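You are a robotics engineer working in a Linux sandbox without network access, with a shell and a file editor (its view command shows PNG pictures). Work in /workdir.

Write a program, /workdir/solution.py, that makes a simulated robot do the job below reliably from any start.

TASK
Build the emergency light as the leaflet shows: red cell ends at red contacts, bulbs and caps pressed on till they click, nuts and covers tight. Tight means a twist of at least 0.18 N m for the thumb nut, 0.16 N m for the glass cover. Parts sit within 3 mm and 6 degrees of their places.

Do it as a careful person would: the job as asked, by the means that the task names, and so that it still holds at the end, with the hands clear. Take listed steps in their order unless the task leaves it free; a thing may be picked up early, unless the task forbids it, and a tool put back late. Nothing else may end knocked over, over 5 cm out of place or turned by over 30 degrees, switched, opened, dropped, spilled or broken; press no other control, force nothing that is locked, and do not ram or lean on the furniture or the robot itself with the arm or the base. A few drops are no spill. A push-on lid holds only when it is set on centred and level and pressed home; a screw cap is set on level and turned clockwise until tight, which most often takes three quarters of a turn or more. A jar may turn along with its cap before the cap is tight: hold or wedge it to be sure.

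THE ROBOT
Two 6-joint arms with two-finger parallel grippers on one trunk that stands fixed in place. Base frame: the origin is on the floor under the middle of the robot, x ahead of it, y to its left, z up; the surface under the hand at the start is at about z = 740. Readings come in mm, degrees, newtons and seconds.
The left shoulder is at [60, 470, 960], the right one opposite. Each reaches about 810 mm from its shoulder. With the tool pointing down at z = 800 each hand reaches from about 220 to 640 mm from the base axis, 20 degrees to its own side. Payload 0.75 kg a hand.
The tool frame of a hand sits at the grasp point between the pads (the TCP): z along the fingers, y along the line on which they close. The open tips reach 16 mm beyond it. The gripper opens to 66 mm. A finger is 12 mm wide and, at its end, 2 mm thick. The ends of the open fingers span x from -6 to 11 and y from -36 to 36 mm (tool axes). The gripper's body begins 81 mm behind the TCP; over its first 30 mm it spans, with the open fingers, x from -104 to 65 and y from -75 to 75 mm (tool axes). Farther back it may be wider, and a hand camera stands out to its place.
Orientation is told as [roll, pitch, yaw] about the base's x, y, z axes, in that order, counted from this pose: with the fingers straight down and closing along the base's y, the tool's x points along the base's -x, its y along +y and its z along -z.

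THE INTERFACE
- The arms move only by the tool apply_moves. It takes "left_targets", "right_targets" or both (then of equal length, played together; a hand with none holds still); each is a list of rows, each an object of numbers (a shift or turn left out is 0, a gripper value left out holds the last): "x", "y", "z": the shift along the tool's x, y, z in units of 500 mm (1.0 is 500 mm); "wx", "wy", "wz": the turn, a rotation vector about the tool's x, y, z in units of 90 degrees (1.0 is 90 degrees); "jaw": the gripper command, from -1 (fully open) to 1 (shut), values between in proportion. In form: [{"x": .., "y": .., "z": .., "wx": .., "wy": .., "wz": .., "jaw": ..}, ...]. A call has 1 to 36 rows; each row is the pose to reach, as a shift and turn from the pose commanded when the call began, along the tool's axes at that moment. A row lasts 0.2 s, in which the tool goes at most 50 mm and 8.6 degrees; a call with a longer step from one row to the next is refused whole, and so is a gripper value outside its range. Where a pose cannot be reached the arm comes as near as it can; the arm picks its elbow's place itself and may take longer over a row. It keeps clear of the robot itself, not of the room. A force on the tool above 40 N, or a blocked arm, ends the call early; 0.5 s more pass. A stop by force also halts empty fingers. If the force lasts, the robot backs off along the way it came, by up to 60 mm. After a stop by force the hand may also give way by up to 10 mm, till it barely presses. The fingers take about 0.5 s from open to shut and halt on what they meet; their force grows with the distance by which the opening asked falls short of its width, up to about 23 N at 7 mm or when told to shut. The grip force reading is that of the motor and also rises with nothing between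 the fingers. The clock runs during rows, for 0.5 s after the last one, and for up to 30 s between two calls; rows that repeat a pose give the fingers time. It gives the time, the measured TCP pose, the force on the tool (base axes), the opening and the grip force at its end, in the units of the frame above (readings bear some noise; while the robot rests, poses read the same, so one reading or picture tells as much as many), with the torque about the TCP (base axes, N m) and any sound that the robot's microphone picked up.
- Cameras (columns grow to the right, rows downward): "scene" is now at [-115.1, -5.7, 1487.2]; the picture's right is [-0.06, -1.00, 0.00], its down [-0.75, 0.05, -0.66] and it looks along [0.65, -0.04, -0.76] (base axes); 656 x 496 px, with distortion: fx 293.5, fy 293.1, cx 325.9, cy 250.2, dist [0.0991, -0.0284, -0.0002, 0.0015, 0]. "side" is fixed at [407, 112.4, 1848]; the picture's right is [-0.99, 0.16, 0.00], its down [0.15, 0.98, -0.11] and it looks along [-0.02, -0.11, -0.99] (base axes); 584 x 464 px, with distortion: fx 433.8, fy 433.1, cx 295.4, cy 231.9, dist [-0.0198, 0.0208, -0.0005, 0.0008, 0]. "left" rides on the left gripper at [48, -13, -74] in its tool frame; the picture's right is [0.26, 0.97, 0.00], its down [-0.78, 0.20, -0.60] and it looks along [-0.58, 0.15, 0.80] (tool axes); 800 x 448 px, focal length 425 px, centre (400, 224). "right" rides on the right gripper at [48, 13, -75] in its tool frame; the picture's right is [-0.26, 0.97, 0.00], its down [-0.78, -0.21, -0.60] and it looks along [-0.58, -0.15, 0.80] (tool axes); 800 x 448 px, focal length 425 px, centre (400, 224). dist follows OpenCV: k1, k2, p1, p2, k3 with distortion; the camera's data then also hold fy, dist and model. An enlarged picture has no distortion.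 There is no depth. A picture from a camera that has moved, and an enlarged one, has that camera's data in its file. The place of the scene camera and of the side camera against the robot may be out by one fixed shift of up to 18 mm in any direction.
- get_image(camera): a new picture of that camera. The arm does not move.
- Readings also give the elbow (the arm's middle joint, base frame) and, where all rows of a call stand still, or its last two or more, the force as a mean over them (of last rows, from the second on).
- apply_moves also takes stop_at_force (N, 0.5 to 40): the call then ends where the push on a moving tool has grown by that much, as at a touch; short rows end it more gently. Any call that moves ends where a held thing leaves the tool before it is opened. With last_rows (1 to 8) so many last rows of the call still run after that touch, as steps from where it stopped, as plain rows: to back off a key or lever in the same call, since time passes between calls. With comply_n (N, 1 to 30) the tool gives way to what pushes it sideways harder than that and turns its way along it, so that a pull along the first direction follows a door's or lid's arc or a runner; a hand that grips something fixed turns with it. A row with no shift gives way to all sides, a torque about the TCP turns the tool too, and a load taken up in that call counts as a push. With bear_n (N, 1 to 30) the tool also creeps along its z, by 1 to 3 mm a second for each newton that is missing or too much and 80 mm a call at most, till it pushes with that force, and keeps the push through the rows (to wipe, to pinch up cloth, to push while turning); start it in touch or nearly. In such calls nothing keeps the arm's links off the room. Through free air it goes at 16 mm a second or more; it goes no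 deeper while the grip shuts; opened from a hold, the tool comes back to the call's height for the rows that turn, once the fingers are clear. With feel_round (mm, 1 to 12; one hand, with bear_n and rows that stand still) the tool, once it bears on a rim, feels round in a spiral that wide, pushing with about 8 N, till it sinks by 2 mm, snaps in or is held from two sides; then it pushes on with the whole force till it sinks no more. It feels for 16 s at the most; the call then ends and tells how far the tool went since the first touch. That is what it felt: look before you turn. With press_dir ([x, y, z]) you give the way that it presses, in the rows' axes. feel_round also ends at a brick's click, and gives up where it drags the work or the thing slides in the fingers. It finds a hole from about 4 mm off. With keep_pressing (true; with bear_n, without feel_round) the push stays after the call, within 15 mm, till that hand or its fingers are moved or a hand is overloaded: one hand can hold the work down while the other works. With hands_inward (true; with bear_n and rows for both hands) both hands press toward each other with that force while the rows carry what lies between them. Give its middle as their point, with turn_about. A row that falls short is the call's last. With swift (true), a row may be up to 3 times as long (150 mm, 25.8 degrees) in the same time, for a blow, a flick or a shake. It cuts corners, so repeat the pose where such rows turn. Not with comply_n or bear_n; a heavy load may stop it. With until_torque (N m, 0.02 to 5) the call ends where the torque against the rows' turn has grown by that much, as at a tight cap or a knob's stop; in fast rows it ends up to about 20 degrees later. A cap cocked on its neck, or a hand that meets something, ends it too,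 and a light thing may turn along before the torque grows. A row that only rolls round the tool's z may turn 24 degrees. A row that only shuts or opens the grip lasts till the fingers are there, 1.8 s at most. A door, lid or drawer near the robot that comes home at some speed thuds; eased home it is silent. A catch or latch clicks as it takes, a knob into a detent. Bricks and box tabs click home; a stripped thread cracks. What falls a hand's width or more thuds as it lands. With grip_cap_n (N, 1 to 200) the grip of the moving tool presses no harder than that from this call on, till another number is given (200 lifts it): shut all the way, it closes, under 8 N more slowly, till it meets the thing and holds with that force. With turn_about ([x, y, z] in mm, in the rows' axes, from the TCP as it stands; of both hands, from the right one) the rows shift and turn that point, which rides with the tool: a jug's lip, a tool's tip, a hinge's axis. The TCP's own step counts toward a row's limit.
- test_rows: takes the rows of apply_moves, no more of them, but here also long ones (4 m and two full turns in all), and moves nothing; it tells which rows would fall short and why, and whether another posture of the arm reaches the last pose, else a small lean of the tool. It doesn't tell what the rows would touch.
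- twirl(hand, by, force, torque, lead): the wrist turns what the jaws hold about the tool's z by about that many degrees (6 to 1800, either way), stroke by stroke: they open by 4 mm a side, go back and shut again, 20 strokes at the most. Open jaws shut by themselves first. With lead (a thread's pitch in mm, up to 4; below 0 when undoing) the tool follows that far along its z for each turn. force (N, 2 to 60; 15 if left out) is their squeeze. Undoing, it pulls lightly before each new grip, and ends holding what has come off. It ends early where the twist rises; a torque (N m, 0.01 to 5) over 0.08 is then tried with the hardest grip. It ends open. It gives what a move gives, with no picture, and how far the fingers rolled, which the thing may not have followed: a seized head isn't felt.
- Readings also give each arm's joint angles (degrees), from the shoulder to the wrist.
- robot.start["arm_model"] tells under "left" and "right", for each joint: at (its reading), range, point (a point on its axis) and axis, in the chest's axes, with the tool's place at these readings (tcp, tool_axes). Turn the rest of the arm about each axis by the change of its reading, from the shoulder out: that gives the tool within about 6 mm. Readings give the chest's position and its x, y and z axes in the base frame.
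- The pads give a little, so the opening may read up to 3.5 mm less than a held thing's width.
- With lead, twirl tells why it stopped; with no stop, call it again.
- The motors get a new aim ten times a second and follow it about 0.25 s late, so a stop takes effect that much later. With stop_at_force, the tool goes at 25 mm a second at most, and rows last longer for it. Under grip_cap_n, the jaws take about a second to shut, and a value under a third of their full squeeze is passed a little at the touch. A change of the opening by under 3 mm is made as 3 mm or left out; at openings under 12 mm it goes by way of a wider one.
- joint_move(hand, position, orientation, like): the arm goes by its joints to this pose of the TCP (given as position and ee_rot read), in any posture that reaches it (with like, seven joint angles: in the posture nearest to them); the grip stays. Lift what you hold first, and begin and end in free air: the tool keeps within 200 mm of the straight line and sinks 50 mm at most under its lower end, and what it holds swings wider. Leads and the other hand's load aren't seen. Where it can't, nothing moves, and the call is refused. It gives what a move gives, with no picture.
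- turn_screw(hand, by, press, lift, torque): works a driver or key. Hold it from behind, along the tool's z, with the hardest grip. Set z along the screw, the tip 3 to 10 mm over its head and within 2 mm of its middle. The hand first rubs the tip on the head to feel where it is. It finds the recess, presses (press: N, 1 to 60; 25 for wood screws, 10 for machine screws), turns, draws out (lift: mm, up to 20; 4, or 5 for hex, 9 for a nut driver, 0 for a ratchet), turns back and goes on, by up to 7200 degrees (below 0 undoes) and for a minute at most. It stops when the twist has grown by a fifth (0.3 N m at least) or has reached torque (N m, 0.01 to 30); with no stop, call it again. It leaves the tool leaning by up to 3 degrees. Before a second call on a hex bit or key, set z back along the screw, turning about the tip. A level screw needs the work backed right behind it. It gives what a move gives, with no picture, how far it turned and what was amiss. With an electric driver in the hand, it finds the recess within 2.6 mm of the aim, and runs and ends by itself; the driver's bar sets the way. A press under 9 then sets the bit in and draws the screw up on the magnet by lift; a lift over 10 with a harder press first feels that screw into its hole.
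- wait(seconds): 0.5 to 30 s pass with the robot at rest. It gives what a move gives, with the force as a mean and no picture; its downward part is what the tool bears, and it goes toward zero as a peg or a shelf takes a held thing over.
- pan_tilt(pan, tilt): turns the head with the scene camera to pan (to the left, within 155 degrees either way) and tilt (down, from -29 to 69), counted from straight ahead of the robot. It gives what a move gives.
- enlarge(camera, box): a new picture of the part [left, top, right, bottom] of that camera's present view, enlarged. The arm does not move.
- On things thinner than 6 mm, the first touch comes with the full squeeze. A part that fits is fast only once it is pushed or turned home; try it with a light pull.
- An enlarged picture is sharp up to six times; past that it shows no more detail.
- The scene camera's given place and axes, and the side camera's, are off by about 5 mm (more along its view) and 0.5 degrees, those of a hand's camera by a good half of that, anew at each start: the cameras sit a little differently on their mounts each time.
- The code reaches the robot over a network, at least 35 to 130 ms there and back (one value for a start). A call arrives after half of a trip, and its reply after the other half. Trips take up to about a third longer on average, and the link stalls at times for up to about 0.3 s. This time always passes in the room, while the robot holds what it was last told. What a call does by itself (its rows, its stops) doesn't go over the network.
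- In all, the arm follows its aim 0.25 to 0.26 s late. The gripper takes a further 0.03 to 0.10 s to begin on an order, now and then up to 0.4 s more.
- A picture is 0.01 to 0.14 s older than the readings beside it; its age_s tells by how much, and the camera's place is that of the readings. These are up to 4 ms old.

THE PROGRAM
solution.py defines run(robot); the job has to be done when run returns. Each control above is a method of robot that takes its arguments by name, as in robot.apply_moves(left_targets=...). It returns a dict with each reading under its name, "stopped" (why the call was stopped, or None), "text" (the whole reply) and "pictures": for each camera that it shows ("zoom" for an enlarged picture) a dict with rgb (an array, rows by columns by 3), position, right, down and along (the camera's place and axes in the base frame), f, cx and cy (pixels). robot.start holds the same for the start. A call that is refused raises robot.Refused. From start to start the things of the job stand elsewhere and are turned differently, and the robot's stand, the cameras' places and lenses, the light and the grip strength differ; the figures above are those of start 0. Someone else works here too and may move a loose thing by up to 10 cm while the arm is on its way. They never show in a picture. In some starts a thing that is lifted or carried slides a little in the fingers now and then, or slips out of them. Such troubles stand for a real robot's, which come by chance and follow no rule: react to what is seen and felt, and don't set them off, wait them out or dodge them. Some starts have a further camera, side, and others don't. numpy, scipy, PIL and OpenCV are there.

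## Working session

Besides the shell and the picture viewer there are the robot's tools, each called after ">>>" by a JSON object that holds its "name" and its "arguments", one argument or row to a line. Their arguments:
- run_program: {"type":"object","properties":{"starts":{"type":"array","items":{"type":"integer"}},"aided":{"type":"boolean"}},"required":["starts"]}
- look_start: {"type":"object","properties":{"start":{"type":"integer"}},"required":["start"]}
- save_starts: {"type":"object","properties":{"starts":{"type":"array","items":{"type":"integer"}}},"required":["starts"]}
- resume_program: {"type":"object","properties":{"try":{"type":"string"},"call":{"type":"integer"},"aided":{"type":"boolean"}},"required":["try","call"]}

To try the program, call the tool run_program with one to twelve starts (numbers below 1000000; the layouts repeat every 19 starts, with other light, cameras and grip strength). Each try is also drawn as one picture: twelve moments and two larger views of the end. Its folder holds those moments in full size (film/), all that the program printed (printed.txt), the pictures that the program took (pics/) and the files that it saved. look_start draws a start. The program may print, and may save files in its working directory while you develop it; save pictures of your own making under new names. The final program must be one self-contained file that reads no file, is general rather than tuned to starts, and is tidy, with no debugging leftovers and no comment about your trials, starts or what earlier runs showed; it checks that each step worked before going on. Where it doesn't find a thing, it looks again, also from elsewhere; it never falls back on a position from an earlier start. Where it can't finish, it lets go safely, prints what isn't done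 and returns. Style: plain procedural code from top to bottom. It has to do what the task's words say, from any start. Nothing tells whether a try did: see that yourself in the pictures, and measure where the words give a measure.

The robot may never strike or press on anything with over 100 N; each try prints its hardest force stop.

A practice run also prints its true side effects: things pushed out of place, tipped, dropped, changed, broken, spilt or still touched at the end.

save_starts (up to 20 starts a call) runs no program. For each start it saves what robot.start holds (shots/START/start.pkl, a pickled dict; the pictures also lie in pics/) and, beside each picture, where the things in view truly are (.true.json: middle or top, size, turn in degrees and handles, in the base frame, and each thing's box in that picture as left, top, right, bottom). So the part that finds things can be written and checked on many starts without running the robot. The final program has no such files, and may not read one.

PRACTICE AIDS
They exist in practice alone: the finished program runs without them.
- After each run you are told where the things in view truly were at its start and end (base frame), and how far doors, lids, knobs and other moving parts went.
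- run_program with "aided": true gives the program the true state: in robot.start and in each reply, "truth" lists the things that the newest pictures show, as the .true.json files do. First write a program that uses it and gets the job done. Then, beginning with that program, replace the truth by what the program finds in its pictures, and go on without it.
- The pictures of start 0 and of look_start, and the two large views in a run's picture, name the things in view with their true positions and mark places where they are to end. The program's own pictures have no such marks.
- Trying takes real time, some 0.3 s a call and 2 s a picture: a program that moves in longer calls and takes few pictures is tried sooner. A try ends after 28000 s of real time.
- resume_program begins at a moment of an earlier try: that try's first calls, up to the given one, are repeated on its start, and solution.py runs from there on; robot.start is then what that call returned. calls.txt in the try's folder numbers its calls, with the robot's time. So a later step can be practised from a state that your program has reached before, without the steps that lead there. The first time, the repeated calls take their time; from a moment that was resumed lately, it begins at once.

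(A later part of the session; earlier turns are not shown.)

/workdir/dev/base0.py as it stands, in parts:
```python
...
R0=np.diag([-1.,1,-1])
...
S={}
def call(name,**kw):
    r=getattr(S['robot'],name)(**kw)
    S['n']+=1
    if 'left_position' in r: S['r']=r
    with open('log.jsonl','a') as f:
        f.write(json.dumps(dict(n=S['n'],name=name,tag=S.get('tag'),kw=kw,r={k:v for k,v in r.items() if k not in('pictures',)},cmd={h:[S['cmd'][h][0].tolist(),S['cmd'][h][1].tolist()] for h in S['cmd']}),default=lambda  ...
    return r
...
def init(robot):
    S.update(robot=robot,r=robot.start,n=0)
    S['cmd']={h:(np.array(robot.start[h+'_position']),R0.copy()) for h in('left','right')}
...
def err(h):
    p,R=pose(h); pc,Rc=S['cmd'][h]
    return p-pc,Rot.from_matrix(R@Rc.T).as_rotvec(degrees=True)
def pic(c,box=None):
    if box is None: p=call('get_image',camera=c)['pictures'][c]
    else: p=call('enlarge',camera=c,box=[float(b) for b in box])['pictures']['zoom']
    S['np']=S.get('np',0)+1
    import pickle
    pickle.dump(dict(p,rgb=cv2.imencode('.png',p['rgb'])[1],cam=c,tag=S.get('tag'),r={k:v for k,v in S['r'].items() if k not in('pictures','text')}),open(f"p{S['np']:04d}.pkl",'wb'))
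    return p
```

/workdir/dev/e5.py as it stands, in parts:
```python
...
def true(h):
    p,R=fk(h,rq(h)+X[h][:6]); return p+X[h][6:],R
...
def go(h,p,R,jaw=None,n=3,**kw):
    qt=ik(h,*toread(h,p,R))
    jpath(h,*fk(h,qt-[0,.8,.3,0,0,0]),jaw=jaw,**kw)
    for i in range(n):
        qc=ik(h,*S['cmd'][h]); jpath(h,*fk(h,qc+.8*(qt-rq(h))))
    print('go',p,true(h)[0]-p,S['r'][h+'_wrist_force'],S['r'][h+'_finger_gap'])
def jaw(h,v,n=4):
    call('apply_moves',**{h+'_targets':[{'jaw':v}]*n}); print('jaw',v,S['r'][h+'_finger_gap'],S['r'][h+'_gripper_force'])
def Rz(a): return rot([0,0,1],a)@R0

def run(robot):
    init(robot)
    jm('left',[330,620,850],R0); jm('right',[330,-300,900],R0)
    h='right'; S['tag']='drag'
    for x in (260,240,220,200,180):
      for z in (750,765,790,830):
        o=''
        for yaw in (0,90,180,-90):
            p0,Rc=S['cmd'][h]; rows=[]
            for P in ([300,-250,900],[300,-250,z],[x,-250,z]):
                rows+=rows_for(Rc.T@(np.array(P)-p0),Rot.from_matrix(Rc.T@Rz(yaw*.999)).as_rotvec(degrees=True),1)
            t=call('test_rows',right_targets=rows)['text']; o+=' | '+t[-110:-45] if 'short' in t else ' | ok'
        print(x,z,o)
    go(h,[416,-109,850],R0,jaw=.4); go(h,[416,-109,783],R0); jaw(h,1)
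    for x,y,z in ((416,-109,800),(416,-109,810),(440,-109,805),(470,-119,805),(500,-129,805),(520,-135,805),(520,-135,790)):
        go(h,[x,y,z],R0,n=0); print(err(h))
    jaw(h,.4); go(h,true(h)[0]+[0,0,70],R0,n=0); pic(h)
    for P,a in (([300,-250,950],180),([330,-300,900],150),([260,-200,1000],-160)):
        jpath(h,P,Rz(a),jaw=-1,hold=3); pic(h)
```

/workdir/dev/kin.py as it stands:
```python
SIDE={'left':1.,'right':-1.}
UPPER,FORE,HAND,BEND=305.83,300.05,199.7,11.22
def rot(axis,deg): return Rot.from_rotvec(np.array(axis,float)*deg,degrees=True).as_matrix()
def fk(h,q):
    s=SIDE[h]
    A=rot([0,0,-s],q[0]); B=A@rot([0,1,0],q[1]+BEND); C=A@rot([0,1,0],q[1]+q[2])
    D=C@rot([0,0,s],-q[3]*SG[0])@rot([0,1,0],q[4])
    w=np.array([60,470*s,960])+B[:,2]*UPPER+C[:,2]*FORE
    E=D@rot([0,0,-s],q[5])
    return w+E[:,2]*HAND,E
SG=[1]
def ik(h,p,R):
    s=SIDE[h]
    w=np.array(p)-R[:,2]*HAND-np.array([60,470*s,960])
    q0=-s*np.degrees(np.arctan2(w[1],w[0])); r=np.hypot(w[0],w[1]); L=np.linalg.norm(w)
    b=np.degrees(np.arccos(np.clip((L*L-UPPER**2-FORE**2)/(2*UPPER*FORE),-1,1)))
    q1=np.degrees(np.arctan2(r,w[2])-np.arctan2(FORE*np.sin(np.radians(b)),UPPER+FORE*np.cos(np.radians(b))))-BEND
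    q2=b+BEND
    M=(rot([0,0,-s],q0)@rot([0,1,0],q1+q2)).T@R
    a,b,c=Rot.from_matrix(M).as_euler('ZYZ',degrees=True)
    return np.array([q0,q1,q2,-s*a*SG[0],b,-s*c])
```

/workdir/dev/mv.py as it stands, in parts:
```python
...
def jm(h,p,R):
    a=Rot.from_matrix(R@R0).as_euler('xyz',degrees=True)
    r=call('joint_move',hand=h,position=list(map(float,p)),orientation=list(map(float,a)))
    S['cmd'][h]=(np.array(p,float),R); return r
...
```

>>> {"name": "run_program", "arguments": {
  "starts": [5]
}}

```text
start 5: the program ran to its end; ended at 50 s after 107 calls; force stops 1, the hardest at 41 N; side effects: none; picture: runs/008_start5/film.png
truly, at the start (base frame, mm): emergency light housing middle [416.0, 4.0, 770.0], turned -90.0 degrees; battery cell middle [576.0, 342.0, 749.0], turned 63.0 degrees; battery cell middle [463.0, 289.0, 754.0], turned 9.0 degrees; battery cell middle [470.0, 248.0, 754.0], turned 9.0 degrees; battery cell middle [539.0, 232.0, 749.0], turned -73.0 degrees; charger module middle [324.0, 207.0, 754.0], turned 161.0 degrees; mains terminal middle [386.0, 259.0, 749.0], turned -8.0 degrees; surge module middle [249.0, 299.0, 752.0], turned -29.0 degrees; front plate middle [234.0, -50.0, 765.0], turned -97.0 degrees; spot reflector middle [265.0, -336.0, 757.0], turned 53.0 degrees; spot reflector middle [493.0, -322.0, 757.0], turned -40.0 degrees; thumb nut middle [324.0, 276.0, 752.0], turned -89.0 degrees; spot bulb middle [357.0, -222.0, 753.0], turned 70.0 degrees; glass cover middle [569.0, -231.0, 760.0], turned -31.0 degrees; thumb nut middle [344.0, 355.0, 752.0], turned -160.0 degrees; spot bulb middle [338.0, -297.0, 753.0], turned 144.0 degrees
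truly, at the end (base frame, mm): emergency light housing middle [416.0, 4.0, 770.0], turned -90.0 degrees; battery cell middle [576.0, 342.0, 749.0], turned 63.0 degrees; battery cell middle [463.0, 289.0, 754.0], turned 9.0 degrees; battery cell middle [470.0, 248.0, 754.0], turned 9.0 degrees; battery cell middle [539.0, 232.0, 749.0], turned -73.0 degrees; charger module middle [324.0, 207.0, 754.0], turned 161.0 degrees; mains terminal middle [386.0, 259.0, 749.0], turned -8.0 degrees; surge module middle [249.0, 299.0, 752.0], turned -29.0 degrees; front plate middle [234.0, -50.0, 765.0], turned -97.0 degrees; spot reflector middle [265.0, -336.0, 757.0], turned 53.0 degrees; spot reflector middle [493.0, -322.0, 757.0], turned -40.0 degrees; thumb nut middle [324.0, 276.0, 752.0], turned -89.0 degrees; spot bulb middle [357.0, -222.0, 753.0], turned 70.0 degrees; glass cover middle [569.0, -231.0, 760.0], turned -31.0 degrees; thumb nut middle [344.0, 355.0, 752.0], turned -160.0 degrees; spot bulb middle [338.0, -297.0, 753.0], turned 144.0 degrees
short by 22.0 mm and 0.0 degrees; no c | ok | uld meet the robot's body; short by 21.0 mm and 0.0 degrees; no c
180 750  | uld meet the robot's body; short by 63.0 mm and 0.0 degrees; no c | uld meet the robot's body; short by 73.0 mm and 0.0 degrees; no c | uld meet the robot's body; short by 24.0 mm and 0.0 degrees; no c | uld meet the robot's body; short by 73.0 mm and 0.0 degrees; no c
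180 765  | uld meet the robot's body; short by 53.0 mm and 0.0 degrees; no c | uld meet the robot's body; short by 58.0 mm and 0.0 degrees; no c | uld meet the robot's body; short by 24.0 mm and 0.0 degrees; no c | uld meet the robot's body; short by 57.0 mm and 0.0 degrees; no c
180 790  | uld meet the robot's body; short by 25.0 mm and 0.0 degrees; no c | uld meet the robot's body; short by 56.0 mm and 0.0 degrees; no c | uld meet the robot's body; short by 20.0 mm and 0.0 degrees; no c | uld meet the robot's body; short by 56.0 mm and 0.0 degrees; no c
180 830  | uld meet the robot's body; short by 11.0 mm and 0.0 degrees; no c | uld meet the robot's body; short by 40.0 mm and 0.0 degrees; no c | ould meet the robot's body; short by 8.0 mm and 0.0 degrees; no c | uld meet the robot's body; short by 40.0 mm and 0.0 degrees; no c
go [416, -109, 850] [ 0.48  0.13 -0.05] [-9.2, -9.8, 0.4] 19.6
!! stopped in row 2 (right hand): the force on the tool passed its limit at 41 N (the readings are from after the stop); the commanded pose is now the measured one []
go [416, -109, 783] [ 2.19  3.87 13.43] [2.3, 1.2, 4.9] 20.2
jaw 1 0.0 25.3
go [416, -109, 800] [ 4.9   7.28 31.79] [1.6, 0.6, -6.8] 0.0
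(array([ 1.94,  4.38, 23.63]), array([ 1.06, -1.26,  1.06]))
go [416, -109, 810] [ 3.73  7.84 31.88] [1.7, 1.8, -7.5] 0.0
(array([ 0.88,  5.08, 23.7 ]), array([ 1.04, -1.17,  1.21]))
go [440, -109, 805] [ 4.24 11.23 49.21] [-11.5, -10.4, -0.4] 0.0
(array([ 1.23,  8.45, 41.04]), array([ 2.36, -2.34,  1.  ]))
go [470, -119, 805] [ 6.76 10.67 50.64] [-13.3, -11.7, 0.2] 0.0
(array([ 3.73,  8.04, 42.3 ]), array([ 2.59, -2.56,  0.71]))
go [500, -129, 805] [ 7.27 12.06 50.22] [-14.6, -11.8, -0.7] 0.0
(array([ 4.21,  9.64, 41.63]), array([ 2.61, -2.39,  0.58]))
go [520, -135, 805] [ 6.96 13.24 50.16] [-16.7, -11.7, -0.8] 0.0
(array([ 3.86, 10.97, 41.36]), array([ 2.44, -2.48,  0.77]))
go [520, -135, 790] [ 8.64 14.97 54.81] [1.2, 0.4, 4.2] 0.0
(array([ 5.32, 12.54, 46.08]), array([ 2.66, -2.67,  0.96]))
jaw 0.4 20.0 0.0
go [ 528.24 -120.45  912.45] [ 3.59  8.12 55.84] [-6.9, -5.7, -0.5] 20.0
```

```bash
cd /workdir; head -20 runs/008_start5/printed.txt | sed -e "s/[a-z]* meet the robot's body; short by//g; s/ mm and 0.0 degrees; no c//g"; python3 - <<'EOF'
s=open('dev/e4.py').read()
s=s[:s.index('def run')]+'''
def run(robot):
    init(robot)
    jm('left',[330,620,850],R0); jm('right',[330,-300,900],R0)
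    h='right'; S['tag']='drag'
    go(h,[416,-128,850],Rz(90),jaw=-.3); go(h,[416,-128,783],Rz(90)); pic(h); jaw(h,1); call('wait',seconds=1); print(S['r'][h+'_wrist_force'])
    for x,y,z in ((416,-128,800),(416,-128,810),(416,-128,820),(416,-128,800),(440,-128,800),(470,-128,800),(500,-128,800),(510,-148,800),(510,-168,800),(510,-168,790)):
        go(h,[x,y,z],Rz(90),n=0); print(err(h)); pic('scene',[250,150,420,280])
    jaw(h,-.3); go(h,true(h)[0]+[0,0,70],Rz(90),n=0); pic(h)
'''
open('dev/e5.py','w').write(s)
EOF
cat dev/base0.py dev/kin.py dev/mv.py dev/e5.py > solution.py
```

```text
260 750  | ok | ok | ok | ok
260 765  | ok | ok | ok | ok
260 790  | ok | ok | ok | ok
260 830  | ok | ok | ok | ok
240 750  | ok | aches the last pose from here; it does with the tool turned by [- | ok | reaches the last pose from here; it does with the tool turned by 
240 765  | ok | ok | ok | ok
240 790  | ok | ok | ok | ok
240 830  | ok | ok | ok | ok
220 750  | reaches the last pose from here; it does with the tool turned by  | reaches the last pose from here; it does with the tool turned by  | ok | reaches the last pose from here; it does with the tool turned by 
220 765  | aches the last pose from here; it does with the tool turned by [- | aches the last pose from here; it does with the tool turned by [- | ok | reaches the last pose from here; it does with the tool turned by 
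220 790  | ok | aches the last pose from here; it does with the tool turned by [- | ok | reaches the last pose from here; it does with the tool turned by 
220 830  | ok | ok | ok | ok
200 750  | reaches the last pose from here; it does with the tool turned by  |  54.0 | aches the last pose from here; it does with the tool turned by [- |  54.0
200 765  | aches the last pose from here; it does with the tool turned by [- |  38.0 | aches the last pose from here; it does with the tool turned by [- |  38.0
200 790  | aches the last pose from here; it does with the tool turned by [- |  35.0 | ok |  35.0
200 830  | ok |  22.0 | ok |  21.0
180 750  |  63.0 |  73.0 |  24.0 |  73.0
180 765  |  53.0 |  58.0 |  24.0 |  57.0
180 790  |  25.0 |  56.0 |  20.0 |  56.0
180 830  |  11.0 |  40.0 |  8.0 |  40.0
```

>>> {"name": "run_program", "arguments": {
  "starts": [5]
}}

```text
start 5: the program ran to its end; ended at 33 s after 36 calls; force stops 0; side effects: none; picture: runs/009_start5/film.png
truly, at the start (base frame, mm): emergency light housing middle [416.0, 4.0, 770.0], turned -90.0 degrees; battery cell middle [576.0, 342.0, 749.0], turned 63.0 degrees; battery cell middle [463.0, 289.0, 754.0], turned 9.0 degrees; battery cell middle [470.0, 248.0, 754.0], turned 9.0 degrees; battery cell middle [539.0, 232.0, 749.0], turned -73.0 degrees; charger module middle [324.0, 207.0, 754.0], turned 161.0 degrees; mains terminal middle [386.0, 259.0, 749.0], turned -8.0 degrees; surge module middle [249.0, 299.0, 752.0], turned -29.0 degrees; front plate middle [234.0, -50.0, 765.0], turned -97.0 degrees; spot reflector middle [265.0, -336.0, 757.0], turned 53.0 degrees; spot reflector middle [493.0, -322.0, 757.0], turned -40.0 degrees; thumb nut middle [324.0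, 276.0, 752.0], turned -89.0 degrees; spot bulb middle [357.0, -222.0, 753.0], turned 70.0 degrees; glass cover middle [569.0, -231.0, 760.0], turned -31.0 degrees; thumb nut middle [344.0, 355.0, 752.0], turned -160.0 degrees; spot bulb middle [338.0, -297.0, 753.0], turned 144.0 degrees
truly, at the end (base frame, mm): emergency light housing middle [459.0, -4.0, 770.0], turned -68.0 degrees; battery cell middle [576.0, 342.0, 749.0], turned 63.0 degrees; battery cell middle [463.0, 289.0, 754.0], turned 9.0 degrees; battery cell middle [470.0, 248.0, 754.0], turned 9.0 degrees; battery cell middle [539.0, 232.0, 749.0], turned -73.0 degrees; charger module middle [324.0, 207.0, 754.0], turned 161.0 degrees; mains terminal middle [386.0, 259.0, 749.0], turned -8.0 degrees; surge module middle [249.0, 299.0, 752.0], turned -29.0 degrees; front plate middle [234.0, -50.0, 765.0], turned -97.0 degrees; spot reflector middle [265.0, -336.0, 757.0], turned 53.0 degrees; spot reflector middle [493.0, -322.0, 757.0], turned -40.0 degrees; thumb nut middle [324.0, 276.0, 752.0], turned -89.0 degrees; spot bulb middle [357.0, -222.0, 753.0], turned 70.0 degrees; glass cover middle [569.0, -231.0, 760.0], turned -31.0 degrees; thumb nut middle [344.0, 355.0, 752.0], turned -160.0 degrees; spot bulb middle [338.0, -297.0, 753.0], turned 144.0 degrees
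go [416, -128, 850] [-0.34 -0.19 -1.07] [-9.0, -9.3, 0.8] 43.0
go [416, -128, 783] [-1.2  -2.39 -1.81] [-9.2, -8.5, 1.9] 43.0
jaw 1 23.1 31.8
[-2.8, -3.4, 5.5]
go [416, -128, 800] [ -5.58  -1.63 -16.6 ] [6.3, 8.0, -15.3] 23.1
(array([ -8.39,  -4.25, -25.17]), array([-1.72,  1.94,  0.04]))
go [416, -128, 810] [ -6.83  -1.7  -17.27] [4.1, 4.9, -16.0] 23.1
(array([ -9.54,  -4.16, -25.9 ]), array([-1.95,  2.22,  0.  ]))
go [416, -128, 820] [ -7.9   -0.84 -17.  ] [4.3, 6.1, -16.1] 23.1
(array([-10.5 ,  -3.18, -25.63]), array([-1.87,  2.2 , -0.04]))
go [416, -128, 800] [-1.58 -0.57  2.01] [-0.7, -1.0, 2.8] 23.0
(array([-4.49, -3.25, -6.37]), array([-0.92,  1.05,  0.8 ]))
go [440, -128, 800] [-0.54 -5.65 -3.11] [-13.9, -13.0, -1.0] 22.4
(array([ -3.42,  -8.22, -11.86]), array([-1.23,  1.24,  0.3 ]))
go [470, -128, 800] [ 0.54 -7.51 -4.12] [-13.7, -13.5, -1.4] 21.6
(array([ -2.34,  -9.91, -13.26]), array([-1.34,  1.34,  0.15]))
go [500, -128, 800] [-1.66 -5.11 -2.96] [-17.0, -12.7, -2.5] 20.9
(array([ -4.59,  -7.31, -12.48]), array([-1.35,  1.13,  0.25]))
go [510, -148, 800] [-11.19  13.82  -3.56] [2.2, 5.9, -1.8] 20.5
(array([-14.36,  11.92, -12.89]), array([-0.7 ,  1.5 ,  1.51]))
!! stopped in row 1 (right hand): the held thing left the tool; the commanded pose is now the measured one []
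go [510, -168, 800] [-2.19 15.6  -9.32] [-3.8, -3.2, -1.5] 0.0
(array([ -5.49,  13.76, -18.53]), array([-1.2 ,  1.83,  0.21]))
go [510, -168, 790] [ 0.52 17.79 -1.57] [-12.1, -7.6, 2.9] 0.0
(array([ -2.93,  15.8 , -10.61]), array([-0.57,  1.05,  0.22]))
jaw -0.3 42.8 0.1
go [ 510.24 -150.34  857.47] [ -1.87  15.41 -20.16] [2.7, 0.9, -6.7] 42.8
```

```bash
cd /workdir && ls -la . dev runs v | head -150 && cat dev/base0.py dev/kin.py dev/mv.py
```

```text
.:
total 44
drwxr-xr-x  8 agent agent 4096 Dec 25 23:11 .
drwxr-xr-x 22 root  root  4096 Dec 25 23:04 ..
drwxr-xr-x  2 agent agent 4096 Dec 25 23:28 dev
-rw-r--r--  1 agent agent  722 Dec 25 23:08 mont.py
drwxr-xr-x  2 agent agent 4096 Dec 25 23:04 pics
drwxr-xr-x 10 agent agent 4096 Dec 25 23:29 runs
drwxr-xr-x 21 agent agent 4096 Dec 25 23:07 shots
-rw-r--r--  1 agent agent 5760 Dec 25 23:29 solution.py
drwxr-xr-x  3 agent agent 4096 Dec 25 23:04 start0
drwxr-xr-x  2 agent agent 4096 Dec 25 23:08 v

dev:
total 64
drwxr-xr-x 2 agent agent  4096 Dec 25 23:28 .
drwxr-xr-x 8 agent agent  4096 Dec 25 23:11 ..
-rw-r--r-- 1 agent agent    91 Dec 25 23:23 all0.py
-rw-r--r-- 1 agent agent  2041 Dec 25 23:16 base0.py
-rw-r--r-- 1 agent agent  3807 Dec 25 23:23 dv.py
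-rw-r--r-- 1 agent agent  1677 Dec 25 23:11 e1.py
-rw-r--r-- 1 agent agent   909 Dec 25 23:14 e2.py
-rw-r--r-- 1 agent agent  1632 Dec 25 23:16 e3.py
-rw-r--r-- 1 agent agent  2177 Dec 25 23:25 e4.py
-rw-r--r-- 1 agent agent  1304 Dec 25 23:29 e5.py
-rw-r--r-- 1 agent agent   983 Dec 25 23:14 kin.py
-rw-r--r-- 1 agent agent  1855 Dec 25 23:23 models0.py
-rw-r--r-- 1 agent agent  1432 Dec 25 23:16 mv.py
-rw-r--r-- 1 agent agent 11693 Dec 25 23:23 vis.py

runs:
total 40
drwxr-xr-x 10 agent agent 4096 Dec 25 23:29 .
drwxr-xr-x  8 agent agent 4096 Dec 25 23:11 ..
drwxr-xr-x  3 agent agent 4096 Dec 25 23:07 002_start1
drwxr-xr-x  4 agent agent 4096 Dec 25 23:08 003_start0
drwxr-xr-x  4 agent agent 4096 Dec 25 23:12 004_start0
drwxr-xr-x  4 agent agent 4096 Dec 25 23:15 005_start0
drwxr-xr-x  4 agent agent 4096 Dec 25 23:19 006_start5
drwxr-xr-x  4 agent agent 4096 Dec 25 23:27 007_start5
drwxr-xr-x  4 agent agent 4096 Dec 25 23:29 008_start5
drwxr-xr-x  4 agent agent 4096 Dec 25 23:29 009_start5

v:
total 7084
drwxr-xr-x 2 agent agent    4096 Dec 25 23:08 .
drwxr-xr-x 8 agent agent    4096 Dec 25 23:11 ..
-rw-r--r-- 1 agent agent 3018841 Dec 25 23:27 a.png
-rw-r--r-- 1 agent agent 4219943 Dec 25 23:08 b.png
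import numpy as np, time, json, cv2
from scipy.spatial.transform import Rotation as Rot
R0=np.diag([-1.,1,-1])
np.set_printoptions(precision=2,suppress=True,linewidth=200)
S={}
def call(name,**kw):
    r=getattr(S['robot'],name)(**kw)
    S['n']+=1
    if 'left_position' in r: S['r']=r
    with open('log.jsonl','a') as f:
        f.write(json.dumps(dict(n=S['n'],name=name,tag=S.get('tag'),kw=kw,r={k:v for k,v in r.items() if k not in('pictures',)},cmd={h:[S['cmd'][h][0].tolist(),S['cmd'][h][1].tolist()] for h in S['cmd']}),default=lambda o:np.asarray(o).tolist())+'\n')
    return r
def rpy(a): return Rot.from_euler('xyz',a,degrees=True).as_matrix()@R0
def pose(h): return np.array(S['r'][h+'_position']),rpy(S['r'][h+'_ee_rot'])
def init(robot):
    S.update(robot=robot,r=robot.start,n=0)
    S['cmd']={h:(np.array(robot.start[h+'_position']),R0.copy()) for h in('left','right')}
def rows_for(d,w,n,jaw=None):
    out=[]
    for i in range(1,n+1):
        s=i/n
        r=dict(zip(('x','y','z','wx','wy','wz'),[float(v) for v in list(d*s/500)+list(w*s/90)]))
        if jaw is not None: r['jaw']=jaw
        out.append(r)
    return out
def cmd_to(h,p,R,step=40,jaw=None,hold=0,**kw):
    p0,Rc=S['cmd'][h]
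    d=Rc.T@(np.array(p)-p0); w=Rot.from_matrix(Rc.T@R).as_rotvec(degrees=True)
    n=max(1,int(np.ceil(max(np.linalg.norm(d)/step,np.linalg.norm(w)/8))))
    rows=rows_for(d,w,n,jaw); rows+=[rows[-1]]*hold
    S['cmd'][h]=(np.array(p,float),R)
    return call('apply_moves',**{h+'_targets':rows},**kw)
def err(h):
    p,R=pose(h); pc,Rc=S['cmd'][h]
    return p-pc,Rot.from_matrix(R@Rc.T).as_rotvec(degrees=True)
def pic(c,box=None):
    if box is None: p=call('get_image',camera=c)['pictures'][c]
    else: p=call('enlarge',camera=c,box=[float(b) for b in box])['pictures']['zoom']
    S['np']=S.get('np',0)+1
    import pickle
    pickle.dump(dict(p,rgb=cv2.imencode('.png',p['rgb'])[1],cam=c,tag=S.get('tag'),r={k:v for k,v in S['r'].items() if k not in('pictures','text')}),open(f"p{S['np']:04d}.pkl",'wb'))
    return p
SIDE={'left':1.,'right':-1.}
UPPER,FORE,HAND,BEND=305.83,300.05,199.7,11.22
def rot(axis,deg): return Rot.from_rotvec(np.array(axis,float)*deg,degrees=True).as_matrix()
def fk(h,q):
    s=SIDE[h]
    A=rot([0,0,-s],q[0]); B=A@rot([0,1,0],q[1]+BEND); C=A@rot([0,1,0],q[1]+q[2])
    D=C@rot([0,0,s],-q[3]*SG[0])@rot([0,1,0],q[4])
    w=np.array([60,470*s,960])+B[:,2]*UPPER+C[:,2]*FORE
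    E=D@rot([0,0,-s],q[5])
    return w+E[:,2]*HAND,E
SG=[1]
def ik(h,p,R):
    s=SIDE[h]
    w=np.array(p)-R[:,2]*HAND-np.array([60,470*s,960])
    q0=-s*np.degrees(np.arctan2(w[1],w[0])); r=np.hypot(w[0],w[1]); L=np.linalg.norm(w)
    b=np.degrees(np.arccos(np.clip((L*L-UPPER**2-FORE**2)/(2*UPPER*FORE),-1,1)))
    q1=np.degrees(np.arctan2(r,w[2])-np.arctan2(FORE*np.sin(np.radians(b)),UPPER+FORE*np.cos(np.radians(b))))-BEND
    q2=b+BEND
    M=(rot([0,0,-s],q0)@rot([0,1,0],q1+q2)).T@R
    a,b,c=Rot.from_matrix(M).as_euler('ZYZ',degrees=True)
    return np.array([q0,q1,q2,-s*a*SG[0],b,-s*c])
def rq(h): return ik(h,*pose(h))
def jm(h,p,R):
    a=Rot.from_matrix(R@R0).as_euler('xyz',degrees=True)
    r=call('joint_move',hand=h,position=list(map(float,p)),orientation=list(map(float,a)))
    S['cmd'][h]=(np.array(p,float),R); return r
def ok(h,p,R,m=25):
    q=ik(h,p,R); return q[2]>m and q[2]<165 and -100<q[4]<120 and abs(q[5])<170 and q[1]<68 and q[4]>10
def jpath(h,p,R,jaw=None,hold=1,**kw):
    p0,Rc=S['cmd'][h]; qa=ik(h,p0,Rc); qb=ik(h,p,R)
    for n in range(1,37):
        P=[fk(h,qa+(qb-qa)*i/n) for i in range(n+1)]
        if all(np.linalg.norm(a[0]-b[0])<45 and Rot.from_matrix(a[1].T@b[1]).magnitude()<.145 for a,b in zip(P,P[1:])): break
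    rows=[rows_for(Rc.T@(a-p0),Rot.from_matrix(Rc.T@b).as_rotvec(degrees=True),1,jaw)[0] for a,b in P[1:]]
    rows+=[rows[-1]]*hold
    S['cmd'][h]=(np.array(p,float),R)
    r=call('apply_moves',**{h+'_targets':rows},**kw)
    if 'reach' in r['text'] or r['stopped']: print('!!',r['stopped'],[l for l in r['text'].split('\n') if 'reach' in l])
    return r
CAMP={'left':np.array([48,-13,-74.5]),'right':np.array([48,13,-74.5])}
def viewpose(h,target,yaw,pitch,d):
    R=rot([0,0,1],yaw)@rot([0,1,0],-pitch)@R0
    ray=np.array([-.34,.15*SIDE[h],.93]); ray/=np.linalg.norm(ray)
    return np.array(target)-R@(CAMP[h]+ray*d),R
def proj(p,X):
    v=np.array(X)-p['position']; return np.array([p['cx'],p['cy']])+p['f']*np.array([v@p['right'],v@p['down']])/(v@p['along'])
```

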